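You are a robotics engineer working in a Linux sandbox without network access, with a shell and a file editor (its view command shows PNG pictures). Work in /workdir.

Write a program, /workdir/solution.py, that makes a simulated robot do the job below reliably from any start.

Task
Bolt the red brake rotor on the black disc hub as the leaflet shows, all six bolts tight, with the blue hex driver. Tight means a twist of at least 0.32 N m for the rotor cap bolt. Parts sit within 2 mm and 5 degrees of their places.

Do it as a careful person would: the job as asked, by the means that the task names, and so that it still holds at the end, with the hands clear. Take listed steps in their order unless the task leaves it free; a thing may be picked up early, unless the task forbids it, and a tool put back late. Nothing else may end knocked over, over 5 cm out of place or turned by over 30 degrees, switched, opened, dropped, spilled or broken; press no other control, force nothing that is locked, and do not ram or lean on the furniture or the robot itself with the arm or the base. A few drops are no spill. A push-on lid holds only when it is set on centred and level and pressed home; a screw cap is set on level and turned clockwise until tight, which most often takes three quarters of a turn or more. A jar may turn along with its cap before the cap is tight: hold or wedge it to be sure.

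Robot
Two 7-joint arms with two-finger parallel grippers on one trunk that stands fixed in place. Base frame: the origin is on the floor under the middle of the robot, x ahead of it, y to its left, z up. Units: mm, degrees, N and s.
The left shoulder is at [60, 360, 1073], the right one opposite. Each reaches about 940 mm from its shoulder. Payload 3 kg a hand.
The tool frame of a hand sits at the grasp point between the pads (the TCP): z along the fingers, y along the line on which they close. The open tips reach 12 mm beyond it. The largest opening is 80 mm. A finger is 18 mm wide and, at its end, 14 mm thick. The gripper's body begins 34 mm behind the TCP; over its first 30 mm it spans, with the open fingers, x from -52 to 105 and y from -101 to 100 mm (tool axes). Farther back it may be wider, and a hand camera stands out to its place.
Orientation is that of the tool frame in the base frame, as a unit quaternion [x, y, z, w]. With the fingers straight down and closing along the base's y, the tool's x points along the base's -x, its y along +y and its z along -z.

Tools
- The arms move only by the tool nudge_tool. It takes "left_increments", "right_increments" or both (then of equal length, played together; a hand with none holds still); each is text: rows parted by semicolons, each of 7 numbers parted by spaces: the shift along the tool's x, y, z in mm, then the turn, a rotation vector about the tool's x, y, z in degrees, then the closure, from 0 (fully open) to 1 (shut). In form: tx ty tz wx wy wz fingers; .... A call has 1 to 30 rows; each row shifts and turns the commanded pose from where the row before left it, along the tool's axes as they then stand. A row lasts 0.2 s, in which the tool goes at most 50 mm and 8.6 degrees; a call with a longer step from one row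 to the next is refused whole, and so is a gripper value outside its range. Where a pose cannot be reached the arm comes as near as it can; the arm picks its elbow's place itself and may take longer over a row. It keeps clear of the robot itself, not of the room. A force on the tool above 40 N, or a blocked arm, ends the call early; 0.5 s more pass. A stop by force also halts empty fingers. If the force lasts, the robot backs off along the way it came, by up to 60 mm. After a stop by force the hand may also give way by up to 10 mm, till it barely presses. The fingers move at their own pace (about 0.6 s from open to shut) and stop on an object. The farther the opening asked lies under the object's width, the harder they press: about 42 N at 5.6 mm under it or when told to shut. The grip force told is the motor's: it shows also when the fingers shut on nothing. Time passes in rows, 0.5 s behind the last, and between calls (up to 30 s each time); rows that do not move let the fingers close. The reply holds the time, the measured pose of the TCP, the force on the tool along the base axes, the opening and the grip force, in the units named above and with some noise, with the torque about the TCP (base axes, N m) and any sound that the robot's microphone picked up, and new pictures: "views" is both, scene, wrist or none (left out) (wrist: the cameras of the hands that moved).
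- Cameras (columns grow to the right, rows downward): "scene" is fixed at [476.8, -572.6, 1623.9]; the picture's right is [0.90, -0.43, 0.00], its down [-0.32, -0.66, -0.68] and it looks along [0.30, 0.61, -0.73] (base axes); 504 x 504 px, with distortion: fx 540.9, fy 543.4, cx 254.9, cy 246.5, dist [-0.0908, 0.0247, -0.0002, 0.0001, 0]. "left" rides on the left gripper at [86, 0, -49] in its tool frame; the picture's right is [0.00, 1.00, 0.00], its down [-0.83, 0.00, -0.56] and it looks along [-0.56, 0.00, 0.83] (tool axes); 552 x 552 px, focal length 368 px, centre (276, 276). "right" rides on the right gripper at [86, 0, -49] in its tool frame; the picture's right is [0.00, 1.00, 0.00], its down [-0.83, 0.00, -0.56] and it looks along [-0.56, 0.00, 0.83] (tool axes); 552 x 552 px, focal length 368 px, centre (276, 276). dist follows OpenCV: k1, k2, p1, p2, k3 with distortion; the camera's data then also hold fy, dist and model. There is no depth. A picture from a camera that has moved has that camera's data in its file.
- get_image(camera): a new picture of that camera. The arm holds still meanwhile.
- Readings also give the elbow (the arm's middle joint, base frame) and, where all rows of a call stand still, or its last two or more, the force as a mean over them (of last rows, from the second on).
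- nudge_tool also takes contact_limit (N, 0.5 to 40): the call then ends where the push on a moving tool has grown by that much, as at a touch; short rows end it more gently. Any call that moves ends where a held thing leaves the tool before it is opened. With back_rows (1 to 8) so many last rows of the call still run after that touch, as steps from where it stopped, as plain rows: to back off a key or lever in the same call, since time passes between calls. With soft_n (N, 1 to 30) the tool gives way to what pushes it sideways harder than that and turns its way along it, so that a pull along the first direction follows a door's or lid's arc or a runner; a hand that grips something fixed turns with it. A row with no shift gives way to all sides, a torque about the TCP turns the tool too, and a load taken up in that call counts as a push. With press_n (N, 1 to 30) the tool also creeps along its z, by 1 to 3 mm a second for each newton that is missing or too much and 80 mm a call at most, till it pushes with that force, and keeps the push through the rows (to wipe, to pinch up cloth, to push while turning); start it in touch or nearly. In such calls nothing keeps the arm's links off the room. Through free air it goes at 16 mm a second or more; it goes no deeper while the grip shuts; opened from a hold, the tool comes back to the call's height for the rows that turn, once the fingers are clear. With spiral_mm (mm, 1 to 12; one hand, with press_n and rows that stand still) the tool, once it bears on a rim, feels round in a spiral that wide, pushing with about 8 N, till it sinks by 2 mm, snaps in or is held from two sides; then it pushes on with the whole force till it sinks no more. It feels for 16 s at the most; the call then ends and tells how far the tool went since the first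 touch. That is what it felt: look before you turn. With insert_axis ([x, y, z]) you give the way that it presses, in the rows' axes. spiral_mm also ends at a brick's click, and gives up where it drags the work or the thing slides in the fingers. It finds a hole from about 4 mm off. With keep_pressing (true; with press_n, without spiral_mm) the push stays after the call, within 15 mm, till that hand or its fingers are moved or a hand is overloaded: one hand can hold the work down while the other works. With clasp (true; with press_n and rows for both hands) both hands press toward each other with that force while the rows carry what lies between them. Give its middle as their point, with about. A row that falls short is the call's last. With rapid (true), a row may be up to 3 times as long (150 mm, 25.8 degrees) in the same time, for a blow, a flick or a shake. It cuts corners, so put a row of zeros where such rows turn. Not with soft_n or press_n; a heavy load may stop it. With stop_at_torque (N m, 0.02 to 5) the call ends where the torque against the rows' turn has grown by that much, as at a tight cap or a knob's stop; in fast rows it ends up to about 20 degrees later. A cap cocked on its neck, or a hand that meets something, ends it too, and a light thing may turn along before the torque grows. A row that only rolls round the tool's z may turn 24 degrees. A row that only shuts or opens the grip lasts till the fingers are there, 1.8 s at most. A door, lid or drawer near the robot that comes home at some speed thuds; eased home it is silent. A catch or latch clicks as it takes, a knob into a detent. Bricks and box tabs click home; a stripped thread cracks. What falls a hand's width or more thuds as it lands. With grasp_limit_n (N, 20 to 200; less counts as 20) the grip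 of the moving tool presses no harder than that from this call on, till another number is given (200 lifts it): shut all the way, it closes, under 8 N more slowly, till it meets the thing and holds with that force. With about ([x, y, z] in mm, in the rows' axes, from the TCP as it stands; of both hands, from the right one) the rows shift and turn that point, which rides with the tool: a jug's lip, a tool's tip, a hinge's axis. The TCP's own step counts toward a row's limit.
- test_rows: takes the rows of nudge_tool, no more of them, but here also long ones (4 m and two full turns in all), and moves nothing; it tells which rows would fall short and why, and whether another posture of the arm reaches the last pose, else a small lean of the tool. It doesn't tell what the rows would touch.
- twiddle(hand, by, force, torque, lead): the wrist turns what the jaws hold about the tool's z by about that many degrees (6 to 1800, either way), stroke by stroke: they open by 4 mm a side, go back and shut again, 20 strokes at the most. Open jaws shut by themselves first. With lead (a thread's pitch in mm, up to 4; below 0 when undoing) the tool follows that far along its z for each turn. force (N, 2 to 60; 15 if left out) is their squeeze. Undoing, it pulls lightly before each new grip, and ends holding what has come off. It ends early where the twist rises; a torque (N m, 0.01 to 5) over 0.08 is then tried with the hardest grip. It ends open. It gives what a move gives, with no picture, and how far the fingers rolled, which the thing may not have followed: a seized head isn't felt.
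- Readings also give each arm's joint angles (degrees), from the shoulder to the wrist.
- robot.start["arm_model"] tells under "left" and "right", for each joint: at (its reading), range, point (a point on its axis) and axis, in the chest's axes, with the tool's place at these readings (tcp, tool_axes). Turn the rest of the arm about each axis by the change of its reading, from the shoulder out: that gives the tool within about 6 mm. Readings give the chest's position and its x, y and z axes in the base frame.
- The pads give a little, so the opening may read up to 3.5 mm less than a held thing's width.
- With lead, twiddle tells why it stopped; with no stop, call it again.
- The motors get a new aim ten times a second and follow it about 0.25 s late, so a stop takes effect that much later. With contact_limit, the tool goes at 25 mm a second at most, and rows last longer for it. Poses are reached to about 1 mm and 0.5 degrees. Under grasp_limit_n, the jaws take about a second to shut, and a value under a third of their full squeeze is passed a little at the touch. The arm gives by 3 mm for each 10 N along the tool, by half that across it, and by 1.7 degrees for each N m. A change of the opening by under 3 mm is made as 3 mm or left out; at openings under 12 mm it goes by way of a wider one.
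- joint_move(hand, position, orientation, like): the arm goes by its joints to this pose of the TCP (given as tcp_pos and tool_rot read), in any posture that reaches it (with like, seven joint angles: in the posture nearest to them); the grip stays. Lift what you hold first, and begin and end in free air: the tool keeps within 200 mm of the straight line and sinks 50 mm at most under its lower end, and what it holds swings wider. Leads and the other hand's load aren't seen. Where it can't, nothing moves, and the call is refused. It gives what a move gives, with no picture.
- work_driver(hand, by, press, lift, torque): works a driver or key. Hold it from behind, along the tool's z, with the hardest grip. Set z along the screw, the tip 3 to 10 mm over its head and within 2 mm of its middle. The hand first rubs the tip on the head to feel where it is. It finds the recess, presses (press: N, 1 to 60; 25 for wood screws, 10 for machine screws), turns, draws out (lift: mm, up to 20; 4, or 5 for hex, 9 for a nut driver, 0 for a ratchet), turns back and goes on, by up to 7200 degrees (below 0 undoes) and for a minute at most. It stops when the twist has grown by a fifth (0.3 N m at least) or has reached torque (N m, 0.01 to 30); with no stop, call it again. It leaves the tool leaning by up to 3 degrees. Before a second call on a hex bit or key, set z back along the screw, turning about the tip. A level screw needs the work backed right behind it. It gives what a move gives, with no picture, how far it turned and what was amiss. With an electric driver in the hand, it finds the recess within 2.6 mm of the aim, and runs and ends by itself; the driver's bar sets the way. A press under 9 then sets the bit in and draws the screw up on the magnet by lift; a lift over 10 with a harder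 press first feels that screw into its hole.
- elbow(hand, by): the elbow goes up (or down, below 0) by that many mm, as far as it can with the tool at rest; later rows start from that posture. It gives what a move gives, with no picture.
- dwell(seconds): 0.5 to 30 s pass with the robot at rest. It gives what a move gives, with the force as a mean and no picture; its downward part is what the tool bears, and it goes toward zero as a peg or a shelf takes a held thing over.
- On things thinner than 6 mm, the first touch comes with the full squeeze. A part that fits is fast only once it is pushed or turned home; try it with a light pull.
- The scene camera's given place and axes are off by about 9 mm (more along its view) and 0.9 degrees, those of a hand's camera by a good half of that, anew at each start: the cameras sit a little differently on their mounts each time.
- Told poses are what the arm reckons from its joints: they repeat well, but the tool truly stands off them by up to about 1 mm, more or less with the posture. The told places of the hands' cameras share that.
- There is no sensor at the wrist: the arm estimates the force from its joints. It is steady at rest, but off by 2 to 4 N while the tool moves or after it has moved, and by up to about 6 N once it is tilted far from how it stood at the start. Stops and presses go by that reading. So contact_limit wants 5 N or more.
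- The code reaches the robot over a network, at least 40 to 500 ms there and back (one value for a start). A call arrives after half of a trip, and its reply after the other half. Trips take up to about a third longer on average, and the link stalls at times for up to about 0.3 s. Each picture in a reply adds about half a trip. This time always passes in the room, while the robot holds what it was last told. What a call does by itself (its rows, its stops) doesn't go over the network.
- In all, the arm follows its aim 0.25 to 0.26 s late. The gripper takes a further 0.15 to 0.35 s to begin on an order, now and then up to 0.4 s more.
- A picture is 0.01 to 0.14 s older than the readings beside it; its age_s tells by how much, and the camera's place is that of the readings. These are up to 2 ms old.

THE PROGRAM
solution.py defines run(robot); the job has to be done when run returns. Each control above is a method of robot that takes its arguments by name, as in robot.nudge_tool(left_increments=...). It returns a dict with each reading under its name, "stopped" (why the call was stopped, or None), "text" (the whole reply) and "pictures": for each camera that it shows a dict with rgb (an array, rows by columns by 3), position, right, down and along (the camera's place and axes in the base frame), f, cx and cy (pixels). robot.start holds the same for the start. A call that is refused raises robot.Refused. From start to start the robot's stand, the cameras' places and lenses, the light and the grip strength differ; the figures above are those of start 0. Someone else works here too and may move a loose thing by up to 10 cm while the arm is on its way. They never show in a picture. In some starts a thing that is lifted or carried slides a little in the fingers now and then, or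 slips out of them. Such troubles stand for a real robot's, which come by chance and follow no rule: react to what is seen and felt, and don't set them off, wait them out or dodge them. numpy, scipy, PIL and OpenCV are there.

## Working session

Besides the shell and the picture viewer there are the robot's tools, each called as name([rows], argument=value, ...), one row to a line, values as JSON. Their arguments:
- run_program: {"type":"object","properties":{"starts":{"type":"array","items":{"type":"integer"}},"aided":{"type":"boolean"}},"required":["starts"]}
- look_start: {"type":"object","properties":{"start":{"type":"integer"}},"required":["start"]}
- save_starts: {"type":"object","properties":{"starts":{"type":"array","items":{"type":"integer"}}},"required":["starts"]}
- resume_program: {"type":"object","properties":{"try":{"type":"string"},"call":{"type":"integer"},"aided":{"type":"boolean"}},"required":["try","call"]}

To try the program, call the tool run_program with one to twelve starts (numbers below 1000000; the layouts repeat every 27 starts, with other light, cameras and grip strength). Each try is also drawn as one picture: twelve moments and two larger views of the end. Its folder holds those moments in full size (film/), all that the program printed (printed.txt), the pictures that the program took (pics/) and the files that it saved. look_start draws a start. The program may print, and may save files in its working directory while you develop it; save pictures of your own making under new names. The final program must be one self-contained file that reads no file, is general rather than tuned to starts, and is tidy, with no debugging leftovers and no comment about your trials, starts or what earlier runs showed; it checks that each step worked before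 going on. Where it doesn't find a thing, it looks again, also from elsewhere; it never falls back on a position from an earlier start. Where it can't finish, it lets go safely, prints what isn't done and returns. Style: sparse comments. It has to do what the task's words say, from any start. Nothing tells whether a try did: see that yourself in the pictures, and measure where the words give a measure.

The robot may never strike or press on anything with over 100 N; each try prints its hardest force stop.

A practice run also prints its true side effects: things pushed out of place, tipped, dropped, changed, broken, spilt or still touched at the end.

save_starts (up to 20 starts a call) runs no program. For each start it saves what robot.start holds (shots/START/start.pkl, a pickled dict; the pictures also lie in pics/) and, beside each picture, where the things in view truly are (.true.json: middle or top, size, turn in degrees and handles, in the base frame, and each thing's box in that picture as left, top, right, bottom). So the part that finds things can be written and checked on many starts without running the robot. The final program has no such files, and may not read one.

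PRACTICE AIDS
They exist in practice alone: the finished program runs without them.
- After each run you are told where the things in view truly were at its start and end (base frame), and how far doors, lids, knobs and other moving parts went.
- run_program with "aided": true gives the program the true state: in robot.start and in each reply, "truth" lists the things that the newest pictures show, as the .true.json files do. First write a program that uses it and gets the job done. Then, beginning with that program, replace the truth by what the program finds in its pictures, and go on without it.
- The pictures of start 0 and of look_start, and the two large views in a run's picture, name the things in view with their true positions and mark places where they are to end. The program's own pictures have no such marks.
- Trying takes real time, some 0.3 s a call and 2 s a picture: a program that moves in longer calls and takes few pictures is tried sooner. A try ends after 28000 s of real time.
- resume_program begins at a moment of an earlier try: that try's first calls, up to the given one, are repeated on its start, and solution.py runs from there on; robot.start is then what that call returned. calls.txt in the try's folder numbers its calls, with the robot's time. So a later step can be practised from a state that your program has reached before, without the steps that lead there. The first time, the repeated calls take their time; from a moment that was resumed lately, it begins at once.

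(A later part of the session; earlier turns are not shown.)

```bash
cd /workdir && echo 127; awk '$1>=114 && $1<=152' runs/033_start127/trace.txt | cut -c1-150 | grep -v "look "; echo 132;  awk '$1>=88 && $1<=116' runs/033_start132/trace.txt | cut -c1-150 | grep -v "look "
```

```text
127
 114  196.4     r go 2 <635.49 -215.72 855.40 y179.66 t0.26> e [-0.34  0.32 -0.  ] f [0.90 0.30 0.60] tw -0.04 w 13.70 g 0.00  
 115  196.4 seen rack <640.25 -202.05 826.60 y-0.15 t0.00> 0.78 moved [-0.12  0.    0.  ] tried 0
 115  196.4 seen bolt <640.36 -216.03 831.60 y0.00 t0.00> 0.90 moved [0.14 0.02 0.  ] tried 0
 116  198.1     r go 4 <635.65 -215.27 842.36 y179.54 t0.23> e [-0.2   0.75 -0.04] f [2.00 0.30 0.70] tw 0.19 w 13.70 g 0.10  
 117  200.5     r go 11 <635.75 -215.67 839.26 y179.54 t0.16> e [0. 0. 0.] f [0.90 0.30 0.50] tw 0.20 w 13.70 g 0.20 stopped in row 9 (right hand): th
 118  202.2     r go 7 <635.35 -215.77 839.26 y-179.89 t0.16> e [0. 0. 0.] f [1.30 0.60 0.50] tw 0.18 w 13.70 g 0.10 stopped in row 6 (right hand): th
 118  202.2 felt [-0.5   0.25 -0.14]
 119  203.1     r go 1 <636.45 -216.17 840.26 y-179.89 t0.11> e [ 1.1 -0.4  0.2] f [1.50 0.40 0.60] tw 0.06 w 13.70 g 0.00  
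 120  204.1     r go 1 <636.35 -216.27 840.26 y-179.89 t0.11> e [ 1.  -0.5  0.2] f [1.40 0.30 0.60] tw 0.06 w 6.70 g 39.90  
 121  204.9     r go 1 <636.35 -216.27 840.26 y-179.89 t0.11> e [ 1.  -0.5  0.2] f [1.40 0.30 0.60] tw 0.05 w 6.70 g 40.10  
 122  206.5     r go 5 <636.05 -215.77 853.46 y-179.89 t0.11> e [0.7 0.  0.4] f [0.40 1.20 0.10] tw -0.16 w 6.70 g 39.90  
 122  206.5 ===== take_bolt
 123  210.4     r go 16 <714.95 -17.77 956.06 y146.90 t0.26> e [ 0.32 -0.1  -0.07] f [0.50 0.10 0.60] tw 0.10 w 6.30 g 39.90  
 124  210.4         TRUE rotor cap bolt [718.00 -19.00 940.00] -123.00 0 [934.00 947.00]
 124  210.4 seen rotor <736.64 -31.71 931.38 y-29.90 t0.00> 0.69 moved [0.18 0.09 0.24] tried 0
 124  210.4 seen bolt <717.38 -19.12 947.87 y-0.13 t0.34> 1.00 moved [-1.2   0.67  0.  ] tried 0
 125  211.9     r go 3 <715.86 -17.90 954.16 y147.01 t0.36> e [-0.15  0.36  0.29] f [0.50 0.90 1.40] tw 0.13 w 6.30 g 40.20  
 126  213.6     r go 13 <715.76 -17.90 954.16 y146.90 t0.36> e [0. 0. 0.] f [0.20 0.60 0.70] tw 0.12 w 6.30 g 40.80 stopped in row 5 (right hand): the
 126  213.6 depth -1.79 [-0.25  0.36  1.79] <-2.63 -0.09 7.99 y147.09 t0.00>
 127  215.0     r go 4 <716.36 -18.20 957.26 y147.01 t0.36> e [ 0.6 -0.3  0.1] f [-0.40 0.70 1.50] tw 0.03 w 6.30 g 40.40  
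 127  215.0 rise 3.10
 128  216.3     r go 3 <717.16 -18.50 955.26 y147.37 t0.11> e [ 1.15 -0.24 -0.11] f [-0.10 0.70 1.50] tw 0.05 w 6.30 g 39.90  
 129  216.3         TRUE rotor cap bolt [720.00 -19.00 940.00] -123.00 0 [933.00 946.00]
 129  216.3 seen rotor <736.70 -31.78 931.41 y-29.88 t0.00> 0.69 moved [ 0.05 -0.07  0.03] tried 0
 129  216.3 seen bolt <719.45 -20.02 947.33 y0.34 t0.08> 1.00 moved [ 0.01 -0.01  0.  ] tried 0
 130  217.7     r go 3 <716.22 -18.61 954.19 y147.37 t0.16> e [ 0.16 -0.29  0.29] f [-0.70 1.20 3.00] tw 0.11 w 6.30 g 39.90  
 131  219.8     r go 13 <716.12 -18.61 954.19 y147.37 t0.23> e [0. 0. 0.] f [-1.10 1.10 1.80] tw 0.11 w 6.30 g 39.90 stopped in row 7 (right hand): th
 131  219.8 depth -1.79 [ 0.06 -0.29  1.79] <-2.64 -0.10 7.99 y147.09 t0.00>
 132  221.2     r go 4 <716.22 -18.71 957.69 y147.37 t0.11> e [ 0.1 -0.1  0.5] f [-1.90 1.10 0.10] tw -0.05 w 6.30 g 39.80  
 132  221.2 rise 3.50
 133  222.4     r go 3 <716.02 -18.71 955.59 y146.90 t0.11> e [-0.04 -0.39  0.19] f [-1.00 0.60 0.30] tw 0.06 w 6.30 g 39.80  
 134  222.4         TRUE rotor cap bolt [719.00 -20.00 940.00] -123.00 0 [934.00 947.00]
 134  222.4 seen rotor <736.25 -31.66 931.44 y-29.89 t0.00> 0.71 moved [-0.45  0.12  0.03] tried 0
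 134  222.4 seen bolt <718.00 -20.19 947.62 y-0.18 t0.08> 1.00 moved [-0. -0.  0.] tried 0
 135  223.9     r go 3 <715.63 -17.10 953.41 y146.90 t0.23> e [-0.31  0.6  -0.53] f [-0.70 1.00 0.20] tw 0.11 w 6.30 g 39.90  
 136  225.2     r go 3 <715.93 -17.20 953.51 y146.90 t0.34> e [-0.01  0.5  -0.43] f [-2.30 1.70 0.00] tw 0.11 w 6.30 g 40.00  
 137  226.4     r go 3 <716.03 -17.20 953.51 y146.90 t0.34> e [ 0.09  0.5  -0.43] f [-2.20 1.80 0.10] tw 0.11 w 6.30 g 40.20  
 138  227.9     r go 13 <715.03 -17.60 952.31 y146.90 t0.26> e [0. 0. 0.] f [-4.20 1.50 0.20] tw 0.12 w 5.90 g 40.10 stopped in row 4 (right hand): th
 139  229.6     r go 10 <715.13 -17.70 952.31 y147.26 t0.23> e [0. 0. 0.] f [-3.60 2.20 0.30] tw 0.11 w 5.90 g 40.10 stopped in row 5 (right hand): th
 139  229.6 depth 0.13 [-0.81  0.   -0.13] <-2.64 -0.10 7.99 y147.09 t0.00>
 140  231.1     r go 4 <716.03 -18.50 955.41 y147.23 t0.00> e [ 0.9 -0.8  0.1] f [-0.80 1.50 -0.40] tw -0.06 w 6.30 g 39.40  
 140  231.1 rise 3.10
 141  232.3     r go 3 <717.23 -17.90 955.51 y147.37 t0.00> e [ 1.29 -0.2   0.07] f [-0.30 1.10 0.00] tw 0.00 w 5.90 g 40.20  
 142  232.3         TRUE red brake rotor [736.00 -30.00 931.00] -89.00 0 [930.00 932.00]
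 142  232.3         TRUE rotor cap bolt [719.00 -19.00 939.00] -123.00 1 [932.00 945.00]
 142  232.3 seen rotor <737.09 -31.91 931.70 y-28.84 t0.00> 0.68 moved [ 0.84 -0.25  0.26] tried 0
 142  232.3 seen bolt <717.73 -18.18 947.68 y0.21 t0.06> 1.00 moved [-1.74  1.14  0.  ] tried 0
 143  233.9     r go 3 <717.76 -20.35 955.49 y146.76 t0.11> e [0.12 0.09 1.3 ] f [0.00 2.00 1.70] tw -0.00 w 5.90 g 40.20  
 144  235.6     r go 13 <717.66 -20.65 955.39 y146.76 t0.00> e [0. 0. 0.] f [0.20 0.90 -0.40] tw 0.00 w 5.90 g 40.30 stopped in row 5 (right hand): th
 144  235.6 depth -2.70 [ 0.02 -0.21  2.7 ] <-0.56 -0.08 7.99 y147.09 t0.00>
 145  237.0     r go 4 <717.66 -20.75 958.39 y146.76 t0.00> e [ 0.  -0.1  0. ] f [0.90 -0.30 -0.40] tw -0.17 w 5.90 g 39.90  
 145  237.0 rise 3.00
 146  238.4     r go 4 <717.96 -20.55 956.29 y147.26 t0.00> e [ 0.32 -0.11  0.6 ] f [0.70 0.00 0.50] tw 0.02 w 5.90 g 39.60  
 147  242.2     r go 16 <641.66 -216.35 850.69 y-179.54 t0.32> e [ 2.01 -0.36 -0.91] f [0.80 1.40 1.00] tw 0.28 w 5.90 g 40.20  
 148  242.2         TRUE red brake rotor [736.00 -30.00 931.00] -88.00 0 [930.00 932.00]
 148  242.2         TRUE rotor cap bolt [644.00 -215.00 834.00] -89.00 1 [828.00 841.00]
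 148  242.2 seen rack <640.39 -202.29 826.60 y-0.19 t0.00> 0.64 moved [ 0.14 -0.24  0.  ] tried 0
 148  242.2 seen bolt <641.84 -216.64 842.63 y33.39 t0.32> 1.00 moved [ 0.01 -0.15  0.  ] tried 0
 149  243.7     r go 3 <640.45 -215.79 850.05 y-179.54 t0.41> e [0.67 0.29 0.96] f [0.50 0.90 3.70] tw 0.27 w 5.90 g 40.20  
 150  245.0     r go 3 <640.65 -215.89 850.05 y179.89 t0.36> e [0.87 0.19 0.96] f [0.60 0.90 5.50] tw 0.26 w 5.90 g 40.10  
 151  246.2     r go 3 <640.15 -215.69 850.05 y180.00 t0.00> e [0.37 0.39 0.96] f [1.80 1.60 4.00] tw 0.16 w 5.90 g 39.80  
 152  247.8     r go 19 <640.05 -215.59 850.05 y180.00 t0.11> e [0. 0. 0.] f [1.30 0.80 0.10] tw 0.17 w 5.90 g 39.50 stopped in row 5 (right hand): th
 152  247.8 depth -2.46 [0.27 0.49 2.46] <-0.57 -0.23 7.99 y147.09 t0.00>
132
  88  179.9     r go 27 <685.86 -223.12 855.02 y-150.09 t0.23> e [0.34 0.37 0.5 ] f [0.60 -0.50 -2.20] tw 0.11 w 14.00 g 0.10  
  89  179.9 seen rack <688.67 -151.55 825.72 y0.02 t0.00> 0.87 moved [-0.92 -0.3   0.  ] tried 0
  89  179.9 seen bolt <688.92 -221.29 830.72 y0.00 t0.00> 0.90 moved [0.22 0.27 0.  ] tried 0
  90  182.0     r go 4 <684.95 -223.17 841.48 y-150.09 t0.23> e [-0.07  0.36 -0.04] f [0.90 -1.30 0.40] tw 0.03 w 14.00 g 0.00  
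  91  184.5     r go 11 <685.45 -223.67 838.78 y-150.09 t0.23> e [0. 0. 0.] f [-0.10 -1.50 -0.10] tw -0.16 w 14.00 g 0.00 stopped in row 9 (right hand
  92  186.2     r go 7 <685.45 -223.67 838.78 y-150.09 t0.11> e [0. 0. 0.] f [0.00 -1.30 -0.10] tw -0.20 w 14.00 g 0.00 stopped in row 4 (right hand):
  92  186.2 felt [ 0.43 -0.14  0.26]
  93  187.2     r go 1 <685.25 -223.77 839.88 y-150.09 t0.23> e [-0.2 -0.1  0.3] f [-0.50 -1.10 -1.30] tw -0.18 w 14.00 g 0.00  
  94  188.6     r go 1 <685.25 -223.77 839.78 y-150.09 t0.23> e [-0.2 -0.1  0.2] f [-0.50 -1.10 -1.30] tw -0.17 w 7.20 g 44.10  
  95  189.6     r go 1 <685.25 -223.77 839.78 y-150.09 t0.23> e [-0.2 -0.1  0.2] f [-0.50 -1.10 -1.30] tw -0.15 w 7.20 g 44.40  
  96  191.4     r go 5 <684.75 -223.17 852.28 y-149.98 t0.23> e [-0.7  0.5 -0.3] f [-0.10 -0.60 -1.30] tw -0.06 w 7.20 g 43.80  
  96  191.4 ===== take_bolt
  97  195.6     r go 17 <658.35 23.63 956.08 y-92.51 t0.11> e [1.17 0.45 0.14] f [0.20 -0.80 -1.40] tw 0.01 w 6.10 g 44.00  
  98  195.6         TRUE rotor cap bolt [659.00 29.00 941.00] 0.00 1 [935.00 948.00]
  98  195.6 seen rotor <658.28 49.62 930.60 y-29.42 t0.00> 0.62 moved [ 0.01  0.07 -0.31] tried 0
  98  195.6 seen bolt <657.42 28.93 948.07 y-0.17 t0.21> 0.70 moved [-0.91  1.06  0.  ] tried 0
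  99  197.5     r go 3 <657.35 22.27 952.89 y-92.43 t0.26> e [-0.73  0.07 -0.24] f [-2.90 -1.30 -2.00] tw 0.09 w 6.10 g 44.50  
 100  198.9     r go 3 <657.35 22.27 952.89 y-92.43 t0.26> e [-0.73  0.07 -0.24] f [-2.80 -1.30 -2.00] tw 0.08 w 6.10 g 44.40  
 101  200.3     r go 3 <657.45 22.27 952.59 y-92.43 t0.26> e [-0.63  0.07 -0.54] f [-3.70 -2.30 -1.70] tw 0.09 w 6.10 g 43.60  
 102  202.0     r go 13 <657.15 21.97 951.19 y-92.27 t0.26> e [0. 0. 0.] f [-3.90 -2.50 -0.30] tw 0.03 w 6.10 g 44.10 stopped in row 5 (right hand): t
 103  203.9     r go 10 <657.25 22.17 951.19 y-92.19 t0.32> e [0. 0. 0.] f [-3.60 -2.60 -0.20] tw -0.12 w 6.10 g 43.70 stopped in row 6 (right hand): 
 103  203.9 depth 0.44 [-0.83 -0.03 -0.44] <-5.41 0.96 8.02 y-92.37 t0.00>
 104  205.5     r go 4 <658.75 22.47 954.09 y-92.27 t0.34> e [ 1.5  0.3 -0.1] f [0.80 -1.10 -3.20] tw -0.11 w 6.10 g 44.10  
 104  205.5 rise 2.90
 105  206.9     r go 3 <660.15 22.57 953.99 y-92.75 t0.58> e [ 2.07  0.37 -0.64] f [0.40 -1.60 -2.30] tw -0.10 w 6.10 g 44.00  
 106  206.9         TRUE rotor cap bolt [661.00 29.00 939.00] -2.00 1 [932.00 945.00]
 106  206.9         TRUE black disc hub [659.00 51.00 877.00] -89.00 0 [809.00 945.00]
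 106  206.9 seen rotor <658.63 49.75 930.43 y-29.53 t0.00> 0.63 moved [ 0.35  0.13 -0.17] tried 0
 106  206.9 seen bolt <658.62 26.55 945.93 y-0.44 t0.48> 0.52 moved [-1.14 -1.7   0.  ] tried 0
 107  208.9     r go 3 <659.87 24.17 954.16 y-92.43 t0.16> e [0.36 0.13 1.23] f [-0.90 -2.30 1.30] tw -0.18 w 6.10 g 44.20  
 108  211.0     r go 13 <659.77 24.07 954.16 y-92.43 t0.16> e [0. 0. 0.] f [-0.60 -1.90 -1.00] tw -0.16 w 6.10 g 43.90 stopped in row 7 (right hand): 
 108  211.0 depth -2.73 [0.26 0.03 2.73] <-3.66 2.01 8.00 y-92.37 t0.00>
 109  212.6     r go 4 <659.97 23.87 957.06 y-92.43 t0.00> e [ 0.2 -0.2 -0.1] f [-0.10 -1.10 -2.30] tw -0.08 w 6.10 g 43.90  
 109  212.6 rise 2.90
 110  214.2     r go 4 <659.77 24.07 954.26 y-92.43 t0.00> e [ 0.26  0.03 -0.17] f [-0.40 -0.30 -0.60] tw -0.16 w 6.10 g 43.70  
 111  214.2         TRUE rotor cap bolt [661.00 31.00 939.00] -2.00 0 [932.00 945.00]
 111  214.2 seen rotor <658.51 49.67 930.46 y-29.52 t0.00> 0.64 moved [-0.11 -0.08  0.03] tried 0
 111  214.2 seen bolt <658.06 27.79 946.13 y-0.04 t0.04> 0.62 moved [0.03 0.01 0.  ] tried 0
 112  216.1     r go 3 <659.13 24.56 954.20 y-92.43 t0.16> e [0.35 0.58 1.23] f [0.70 -0.20 1.40] tw -0.18 w 6.10 g 44.00  
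 113  217.5     r go 3 <658.63 24.16 954.10 y-92.43 t0.16> e [-0.15  0.18  1.13] f [0.60 0.10 3.20] tw -0.13 w 6.10 g 44.30  
 114  219.4     r go 13 <658.53 24.16 953.80 y-92.43 t0.16> e [0. 0. 0.] f [0.40 -0.60 0.20] tw -0.06 w 6.10 g 44.40 stopped in row 5 (right hand): th
 114  219.4 depth -2.33 [-0.25  0.18  2.33] <-3.66 1.98 8.00 y-92.37 t0.00>
 115  221.0     r go 4 <658.83 24.16 956.50 y-92.43 t0.00> e [ 0.3  0.  -0.3] f [-0.10 -0.60 -0.80] tw -0.15 w 6.10 g 44.40  
 115  221.0 rise 2.70
 116  222.6     r go 4 <659.13 23.86 954.30 y-92.43 t0.41> e [ 0.35 -0.12 -0.17] f [0.40 -1.20 1.40] tw -0.19 w 6.10 g 43.70  
```

```bash
cd /workdir && echo 123; awk '$1>=168 && $1<=208' runs/033_start123/trace.txt | cut -c1-150 | grep -v "look "; echo 126;  awk '$1>=346 && $1<=358' runs/033_start126/trace.txt | cut -c1-190 | grep -v "look "; echo 124; awk '$1>=344 && $1<=352' runs/033_start124/trace.txt | cut -c1-190 | grep -v "look "
```

```text
123
 168  270.6         TRUE rotor cap bolt [719.00 -14.00 936.00] -119.00 0 [929.00 942.00]
 168  270.6 seen rotor <709.39 6.91 932.40 y0.71 t0.00> 0.67 moved [-0.31  0.15  0.24] tried 0
 168  270.6 seen bolt <719.55 -12.71 942.40 y0.00 t0.00> 0.85 moved [-0.08 -0.14  0.  ] tried 0
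 168  270.6 ===== check_bolt
 168  270.6 plan 0 4.50 41.07
 169  271.6     r go 1 <722.25 -14.66 972.88 y-62.26 t0.49> e [0.11 0.67 0.47] f [-0.70 -0.80 2.80] tw -0.04 w 13.30 g 0.10  
 170  276.3     r go 21 <746.35 -240.86 857.08 y-179.77 t0.26> e [-0.14  1.02  0.33] f [-1.60 1.20 1.00] tw 0.01 w 13.30 g 0.10  
 171  276.3 seen rack <740.22 -198.61 827.96 y-0.01 t0.00> 0.62 moved [-1.65  1.28  0.  ] tried 0
 171  276.3 seen bolt <739.99 -240.36 832.96 y0.00 t0.00> 0.95 moved [-0.22  0.25  0.  ] tried 0
 172  277.8     r go 4 <744.41 -239.65 843.52 y-179.77 t0.26> e [-0.08  0.7  -0.24] f [2.00 -0.60 4.40] tw 0.05 w 13.30 g 0.00  
 173  280.3     r go 11 <744.61 -239.85 839.72 y-179.77 t0.16> e [0. 0. 0.] f [0.70 0.10 4.40] tw 0.06 w 13.30 g 0.00 stopped in row 10 (right hand): 
 174  281.9     r go 5 <744.51 -239.85 839.72 y-179.77 t0.16> e [0. 0. 0.] f [-0.20 0.10 4.00] tw 0.08 w 13.30 g 0.10 stopped in row 5 (right hand): t
 174  281.9 felt [ 0.02  0.5  -1.04]
 175  282.6     r go 1 <744.41 -239.75 841.12 y-179.77 t0.23> e [-0.1  0.1  0.6] f [-0.20 1.20 1.70] tw 0.12 w 13.30 g 0.10  
 176  283.7     r go 1 <744.41 -239.75 841.02 y-179.77 t0.23> e [-0.1  0.1  0.5] f [0.10 0.90 1.70] tw 0.11 w 6.90 g 24.90  
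 177  284.5     r go 1 <744.41 -239.85 841.02 y-179.77 t0.26> e [-0.1  0.   0.5] f [0.10 1.10 1.60] tw 0.12 w 6.90 g 25.10  
 178  286.0     r go 5 <744.51 -239.85 853.52 y-179.77 t0.23> e [0. 0. 0.] f [1.50 1.50 -0.60] tw -0.11 w 6.90 g 24.70  
 178  286.0 ===== take_bolt
 179  290.2     r go 18 <724.21 30.05 956.52 y-122.36 t0.23> e [ 0.71  0.83 -1.19] f [-1.30 0.60 2.00] tw 0.09 w 6.40 g 25.50  
 180  290.2         TRUE rotor cap bolt [722.00 26.00 940.00] -33.00 0 [934.00 947.00]
 180  290.2 seen rotor <709.15 7.07 932.12 y0.70 t0.00> 0.56 moved [-0.25  0.17 -0.28] tried 0
 180  290.2 seen bolt <721.38 25.68 948.44 y-0.13 t0.21> 0.65 moved [-0.52 -0.55  0.  ] tried 0
 181  291.5     r go 3 <724.43 29.91 955.43 y-122.51 t0.23> e [ 0.65 -0.03  0.5 ] f [0.40 -0.20 3.10] tw 0.08 w 6.40 g 24.70  
 182  292.6     r go 3 <723.73 30.21 955.53 y-122.51 t0.23> e [-0.05  0.27  0.6 ] f [0.40 -0.10 4.10] tw 0.10 w 6.40 g 25.40  
 183  294.4     r go 13 <723.53 30.31 955.53 y-122.36 t0.11> e [0. 0. 0.] f [-0.40 0.30 2.30] tw 0.07 w 6.40 g 25.40 stopped in row 6 (right hand): th
 183  294.4 depth -2.10 [-0.25  0.37  2.1 ] <5.15 0.14 8.31 y-122.29 t0.00>
 184  295.8     r go 4 <723.53 30.31 958.13 y-122.51 t0.23> e [ 0.   0.  -0.4] f [0.20 -0.90 0.80] tw -0.06 w 6.40 g 25.10  
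 184  295.8 rise 2.60
 185  297.1     r go 4 <723.63 30.11 955.73 y-122.51 t0.23> e [-0.15  0.17 -0.7 ] f [-0.10 -0.10 2.00] tw 0.04 w 6.40 g 24.70  
 186  297.1         TRUE rotor cap bolt [722.00 26.00 939.00] -33.00 0 [933.00 946.00]
 186  297.1 seen rotor <709.25 6.86 932.26 y0.69 t0.00> 0.55 moved [ 0.11 -0.21  0.14] tried 0
 186  297.1 seen bolt <720.75 25.72 947.53 y-0.15 t0.18> 0.68 moved [-0.03 -0.06  0.  ] tried 0
 187  298.4     r go 3 <724.43 28.69 954.68 y-122.10 t0.11> e [ 0.52 -1.1  -0.39] f [1.30 0.60 3.00] tw -0.07 w 6.40 g 25.20  
 188  299.5     r go 3 <724.13 29.09 954.78 y-122.10 t0.23> e [ 0.22 -0.7  -0.29] f [0.40 -2.30 2.50] tw -0.04 w 6.40 g 24.80  
 189  300.7     r go 3 <724.13 29.09 954.78 y-122.10 t0.23> e [ 0.22 -0.7  -0.29] f [0.30 -2.30 2.50] tw -0.03 w 6.40 g 24.90  
 190  302.1     r go 13 <723.43 28.99 953.68 y-122.10 t0.23> e [0. 0. 0.] f [-3.00 -4.30 3.80] tw -0.04 w 6.20 g 25.30 stopped in row 4 (right hand): 
 191  303.8     r go 11 <723.53 28.99 953.68 y-122.61 t0.26> e [0. 0. 0.] f [-2.70 -3.60 3.30] tw -0.04 w 6.20 g 25.40 stopped in row 6 (right hand): 
 191  303.8 depth -0.11 [-0.38 -0.8   0.11] <5.21 0.14 8.31 y-122.29 t0.00>
 192  305.2     r go 4 <724.23 30.09 956.88 y-122.61 t0.49> e [0.7 1.1 0.2] f [0.90 0.20 1.90] tw 0.08 w 6.20 g 25.50  
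 192  305.2 rise 3.20
 193  306.3     r go 3 <723.83 31.19 956.78 y-122.10 t0.32> e [-0.08  1.4   0.21] f [0.30 -0.10 1.50] tw 0.07 w 6.20 g 24.90  
 194  306.3         TRUE rotor cap bolt [721.00 27.00 939.00] -32.00 0 [932.00 945.00]
 194  306.3 seen rotor <709.11 7.41 932.14 y1.22 t0.00> 0.55 moved [-0.14  0.55 -0.12] tried 0
 194  306.3 seen bolt <719.65 24.80 948.41 y0.22 t0.37> 0.65 moved [-1.17 -2.38  0.  ] tried 0
 195  307.7     r go 3 <724.86 33.63 956.87 y-122.10 t0.36> e [0.59 0.49 1.93] f [0.00 -1.00 2.20] tw -0.01 w 6.20 g 25.10  
 196  308.8     r go 3 <724.96 33.63 956.87 y-122.10 t0.11> e [0.69 0.49 1.93] f [-0.80 -0.60 4.10] tw 0.01 w 6.20 g 25.20  
 197  309.9     r go 3 <724.36 33.43 956.87 y-122.61 t0.23> e [0.09 0.29 1.93] f [1.70 1.10 5.80] tw 0.03 w 6.20 g 25.10  
 198  312.0     r go 13 <724.46 33.23 956.87 y-122.61 t0.23> e [0. 0. 0.] f [1.10 0.60 0.50] tw 0.03 w 6.20 g 25.10 stopped in row 8 (right hand): the
 198  312.0 depth -3.43 [0.19 0.09 3.43] <7.85 -0.14 8.29 y-122.29 t0.00>
 199  313.4     r go 4 <724.26 33.23 959.27 y-122.61 t0.34> e [-0.2  0.  -0.6] f [0.50 -0.40 0.60] tw -0.00 w 6.20 g 24.90  
 199  313.4 rise 2.40
 200  314.7     r go 4 <723.66 32.73 956.87 y-122.10 t0.26> e [-0.61 -0.41  0.43] f [1.70 1.70 1.70] tw 0.13 w 6.20 g 25.40  
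 201  314.7         TRUE rotor cap bolt [721.00 28.00 939.00] -32.00 1 [932.00 945.00]
 201  314.7 seen rotor <709.26 7.50 932.34 y1.22 t0.00> 0.53 moved [0.15 0.09 0.19] tried 0
 201  314.7 seen bolt <719.62 26.23 948.63 y0.24 t0.24> 0.68 moved [-0.07  0.11  0.  ] tried 0
 202  316.1     r go 3 <725.00 33.31 956.68 y-122.10 t0.26> e [-0.51  0.82  1.55] f [-1.30 0.70 3.40] tw 0.08 w 6.20 g 25.30  
 203  317.2     r go 3 <725.20 32.81 956.68 y-122.00 t0.26> e [-0.31  0.32  1.55] f [-1.20 1.80 6.40] tw 0.05 w 6.20 g 25.30  
 204  318.4     r go 3 <725.20 32.81 956.68 y-122.51 t0.26> e [-0.31  0.32  1.55] f [-1.30 1.20 6.50] tw 0.05 w 6.20 g 25.20  
 205  320.3     r go 14 <725.20 32.71 956.68 y-122.51 t0.26> e [0. 0. 0.] f [-0.80 0.60 1.40] tw -0.01 w 6.20 g 24.60 stopped in row 7 (right hand): t
 205  320.3 depth -3.05 [-0.31  0.22  3.05] <7.80 -0.02 8.29 y-122.29 t0.00>
 206  321.6     r go 4 <725.00 32.01 959.68 y-122.51 t0.23> e [-0.2 -0.7  0. ] f [0.70 -0.50 0.70] tw -0.16 w 6.20 g 25.30  
 206  321.6 rise 3.00
 207  323.0     r go 4 <725.90 31.51 956.98 y-122.51 t0.23> e [ 0.39 -0.98  0.35] f [0.10 0.10 2.00] tw -0.06 w 6.20 g 25.30  
 208  326.5     r go 18 <748.80 -241.99 866.28 y-179.77 t0.26> e [0. 0. 0.] f [0.60 -0.20 2.60] tw 0.03 w 0.00 g 18.00 stopped in row 16 (right hand):
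 208  326.5 ##### TROUBLE the bolt is not in the fingers
 208  326.5 ===== trouble
126
 346  710.5     r go 1 <702.86 66.01 971.14 y-93.08 t0.11> e [ 0.23  0.   -0.39] f [-0.30 -1.30 1.80] tw -0.02 w 13.70 g 0.10  
 347  713.3     r go 11 <643.56 -112.39 855.74 y-70.21 t0.26> e [ 0.03  0.2  -0.19] f [0.00 1.60 1.60] tw -0.07 w 13.70 g 0.00  
 348  713.3 seen rack <641.48 -151.31 827.14 y0.25 t0.00> 0.79 moved [-0.5  -0.95  0.  ] tried 0
 348  713.3 seen bolt <641.14 -109.23 832.14 y0.00 t0.00> 0.85 moved [-0.17  0.08  0.  ] tried 0
 349  715.0     r go 4 <642.60 -113.49 843.07 y-70.21 t0.26> e [-0.07 -0.02  0.13] f [-0.10 0.20 2.00] tw -0.03 w 13.70 g 0.00  
 350  717.6     r go 11 <642.70 -113.49 839.07 y-70.21 t0.26> e [0. 0. 0.] f [-1.40 1.60 1.80] tw -0.05 w 13.70 g 0.10 stopped in row 10 (right hand): the force on the tool changed by as muc
 351  719.4     r go 6 <642.90 -113.39 839.07 y-70.21 t0.16> e [0. 0. 0.] f [-0.40 0.80 1.90] tw -0.04 w 13.70 g 0.10 stopped in row 6 (right hand): the force on the tool changed by as much 
 351  719.4 felt [ 0.23  0.08 -0.87]
 352  720.2     r go 1 <642.70 -113.29 840.27 y-70.21 t0.16> e [-0.2  0.1  0.4] f [-0.60 -0.80 1.40] tw -0.09 w 13.70 g 0.00  
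 353  721.4     r go 1 <642.70 -113.39 840.17 y-70.21 t0.16> e [-0.2  0.   0.3] f [-0.50 -0.70 1.50] tw -0.08 w 6.80 g 34.60  
 354  722.3     r go 1 <642.70 -113.39 840.17 y-70.21 t0.16> e [-0.2  0.   0.3] f [-0.50 -0.70 1.50] tw -0.08 w 6.80 g 35.00  
 355  723.9     r go 5 <642.80 -113.49 852.87 y-70.21 t0.16> e [-0.1 -0.1  0. ] f [-0.60 -0.40 1.00] tw -0.14 w 6.80 g 34.80  
 355  723.9 ===== take_bolt
 356  726.3     r go 14 <693.30 -24.29 980.17 y-46.67 t0.49> e [0. 0. 0.] f [-1.50 -0.10 1.50] tw 0.01 w 0.00 g 27.00 stopped in row 9 (right hand): the held thing left the tool; the command
 356  726.3 ##### TROUBLE the bolt is not in the fingers
 356  726.3 ===== trouble
 357  726.3         NOW red brake rotor [700.00 40.00 931.00] -91.00 0 [930.00 932.00]
 357  726.3         NOW rotor cap bolt [693.00 -39.00 812.00] -79.00 75 [805.00 820.00]
 357  726.3         NOW rotor cap bolt [701.00 61.00 936.00] 119.00 0 [929.00 942.00]
 357  726.3         NOW rotor cap bolt [681.00 52.00 931.00] -119.00 0 [924.00 937.00]
 357  726.3         NOW rotor cap bolt [719.00 49.00 931.00] 112.00 0 [924.00 937.00]
 357  726.3         NOW rotor cap bolt [698.00 17.00 931.00] -28.00 0 [924.00 937.00]
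 357  726.3         NOW black disc hub [699.00 39.00 877.00] -91.00 0 [809.00 945.00]
 357  726.3         NOW blue hex driver [751.00 -171.00 871.00] -90.00 0 [809.00 933.00]
 358  726.3         NOW red brake rotor [700.00 40.00 931.00] -91.00 0 [930.00 932.00]
 358  726.3         NOW rotor cap bolt [693.00 -39.00 812.00] -79.00 75 [805.00 820.00]
 358  726.3         NOW rotor cap bolt [701.00 61.00 936.00] 119.00 0 [929.00 942.00]
 358  726.3         NOW rotor cap bolt [681.00 52.00 931.00] -119.00 0 [924.00 937.00]
 358  726.3         NOW rotor cap bolt [719.00 49.00 931.00] 112.00 0 [924.00 937.00]
 358  726.3         NOW rotor cap bolt [698.00 17.00 931.00] -28.00 0 [924.00 937.00]
 358  726.3         NOW black disc hub [699.00 39.00 877.00] -91.00 0 [809.00 945.00]
 358  726.3         NOW blue hex driver [751.00 -171.00 871.00] -90.00 0 [809.00 933.00]
124
 344  738.7     r go 1 <682.96 39.25 971.07 y-33.10 t0.41> e [ 0.18 -0.04  0.01] f [0.60 -1.30 0.70] tw 0.03 w 13.70 g 0.00  
 345  741.7     r go 11 <690.06 -76.05 855.67 y-69.42 t8.24> e [ 0.67  0.44 -0.43] f [-1.00 -0.30 -1.20] tw 0.13 w 13.70 g 0.00  
 346  741.7 seen rack <690.51 -148.95 826.16 y0.18 t0.00> 0.88 moved [0.01 0.15 0.  ] tried 0
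 346  741.7 seen bolt <690.06 -78.92 831.16 y0.00 t0.00> 0.85 moved [-0.24  0.04  0.  ] tried 0
 347  743.7     r go 4 <689.66 -75.97 842.99 y-69.83 t8.24> e [ 0.57  0.33 -0.11] f [-0.60 -1.20 0.00] tw 0.12 w 13.70 g 0.10  
 348  746.5     r go 11 <689.86 -76.07 840.09 y-69.84 t8.17> e [0. 0. 0.] f [0.10 -1.20 -0.50] tw 0.18 w 13.70 g 0.00 stopped in row 10 (right hand): the force on the tool changed by as much
 349  748.5     r go 7 <689.76 -76.27 840.09 y-69.84 t8.17> e [0. 0. 0.] f [-0.30 -1.70 -0.30] tw 0.06 w 13.70 g 0.00 stopped in row 6 (right hand): the force on the tool changed by as much 
 349  748.5 felt [ 0.67  0.03 -0.01]
 350  749.4     r go 1 <689.86 -75.87 841.19 y-69.83 t8.24> e [0.1 0.4 0.3] f [-0.30 -0.90 -0.70] tw -0.02 w 13.70 g 0.00  
 351  750.7     r go 1 <689.96 -76.17 841.89 y-69.91 t7.77> e [0. 0. 0.] f [-1.40 -1.60 1.70] tw 0.11 w 6.20 g 39.60 stopped in row 1 (right hand): the force on the tool passed its limit at 
 351  750.7 ##### TROUBLE the right hand was stopped in row 1 (right hand): the force on the tool passed its limit at 40 N (the readings are from after the stop); the commanded pose is now t
 351  750.7 ===== trouble
 352  750.7         NOW red brake rotor [661.00 52.00 931.00] -90.00 0 [930.00 932.00]
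 352  750.7         NOW rotor cap bolt [679.00 40.00 936.00] -62.00 0 [929.00 942.00]
 352  750.7         NOW rotor cap bolt [662.00 74.00 936.00] 5.00 0 [929.00 942.00]
 352  750.7         NOW rotor cap bolt [643.00 64.00 931.00] -114.00 0 [924.00 937.00]
 352  750.7         NOW rotor cap bolt [681.00 62.00 931.00] 110.00 0 [924.00 937.00]
 352  750.7         NOW rotor cap bolt [660.00 30.00 931.00] -58.00 0 [924.00 937.00]
 352  750.7         NOW black disc hub [661.00 52.00 877.00] -90.00 0 [809.00 945.00]
 352  750.7         NOW blue hex driver [801.00 -170.00 871.00] -90.00 0 [809.00 933.00]
```

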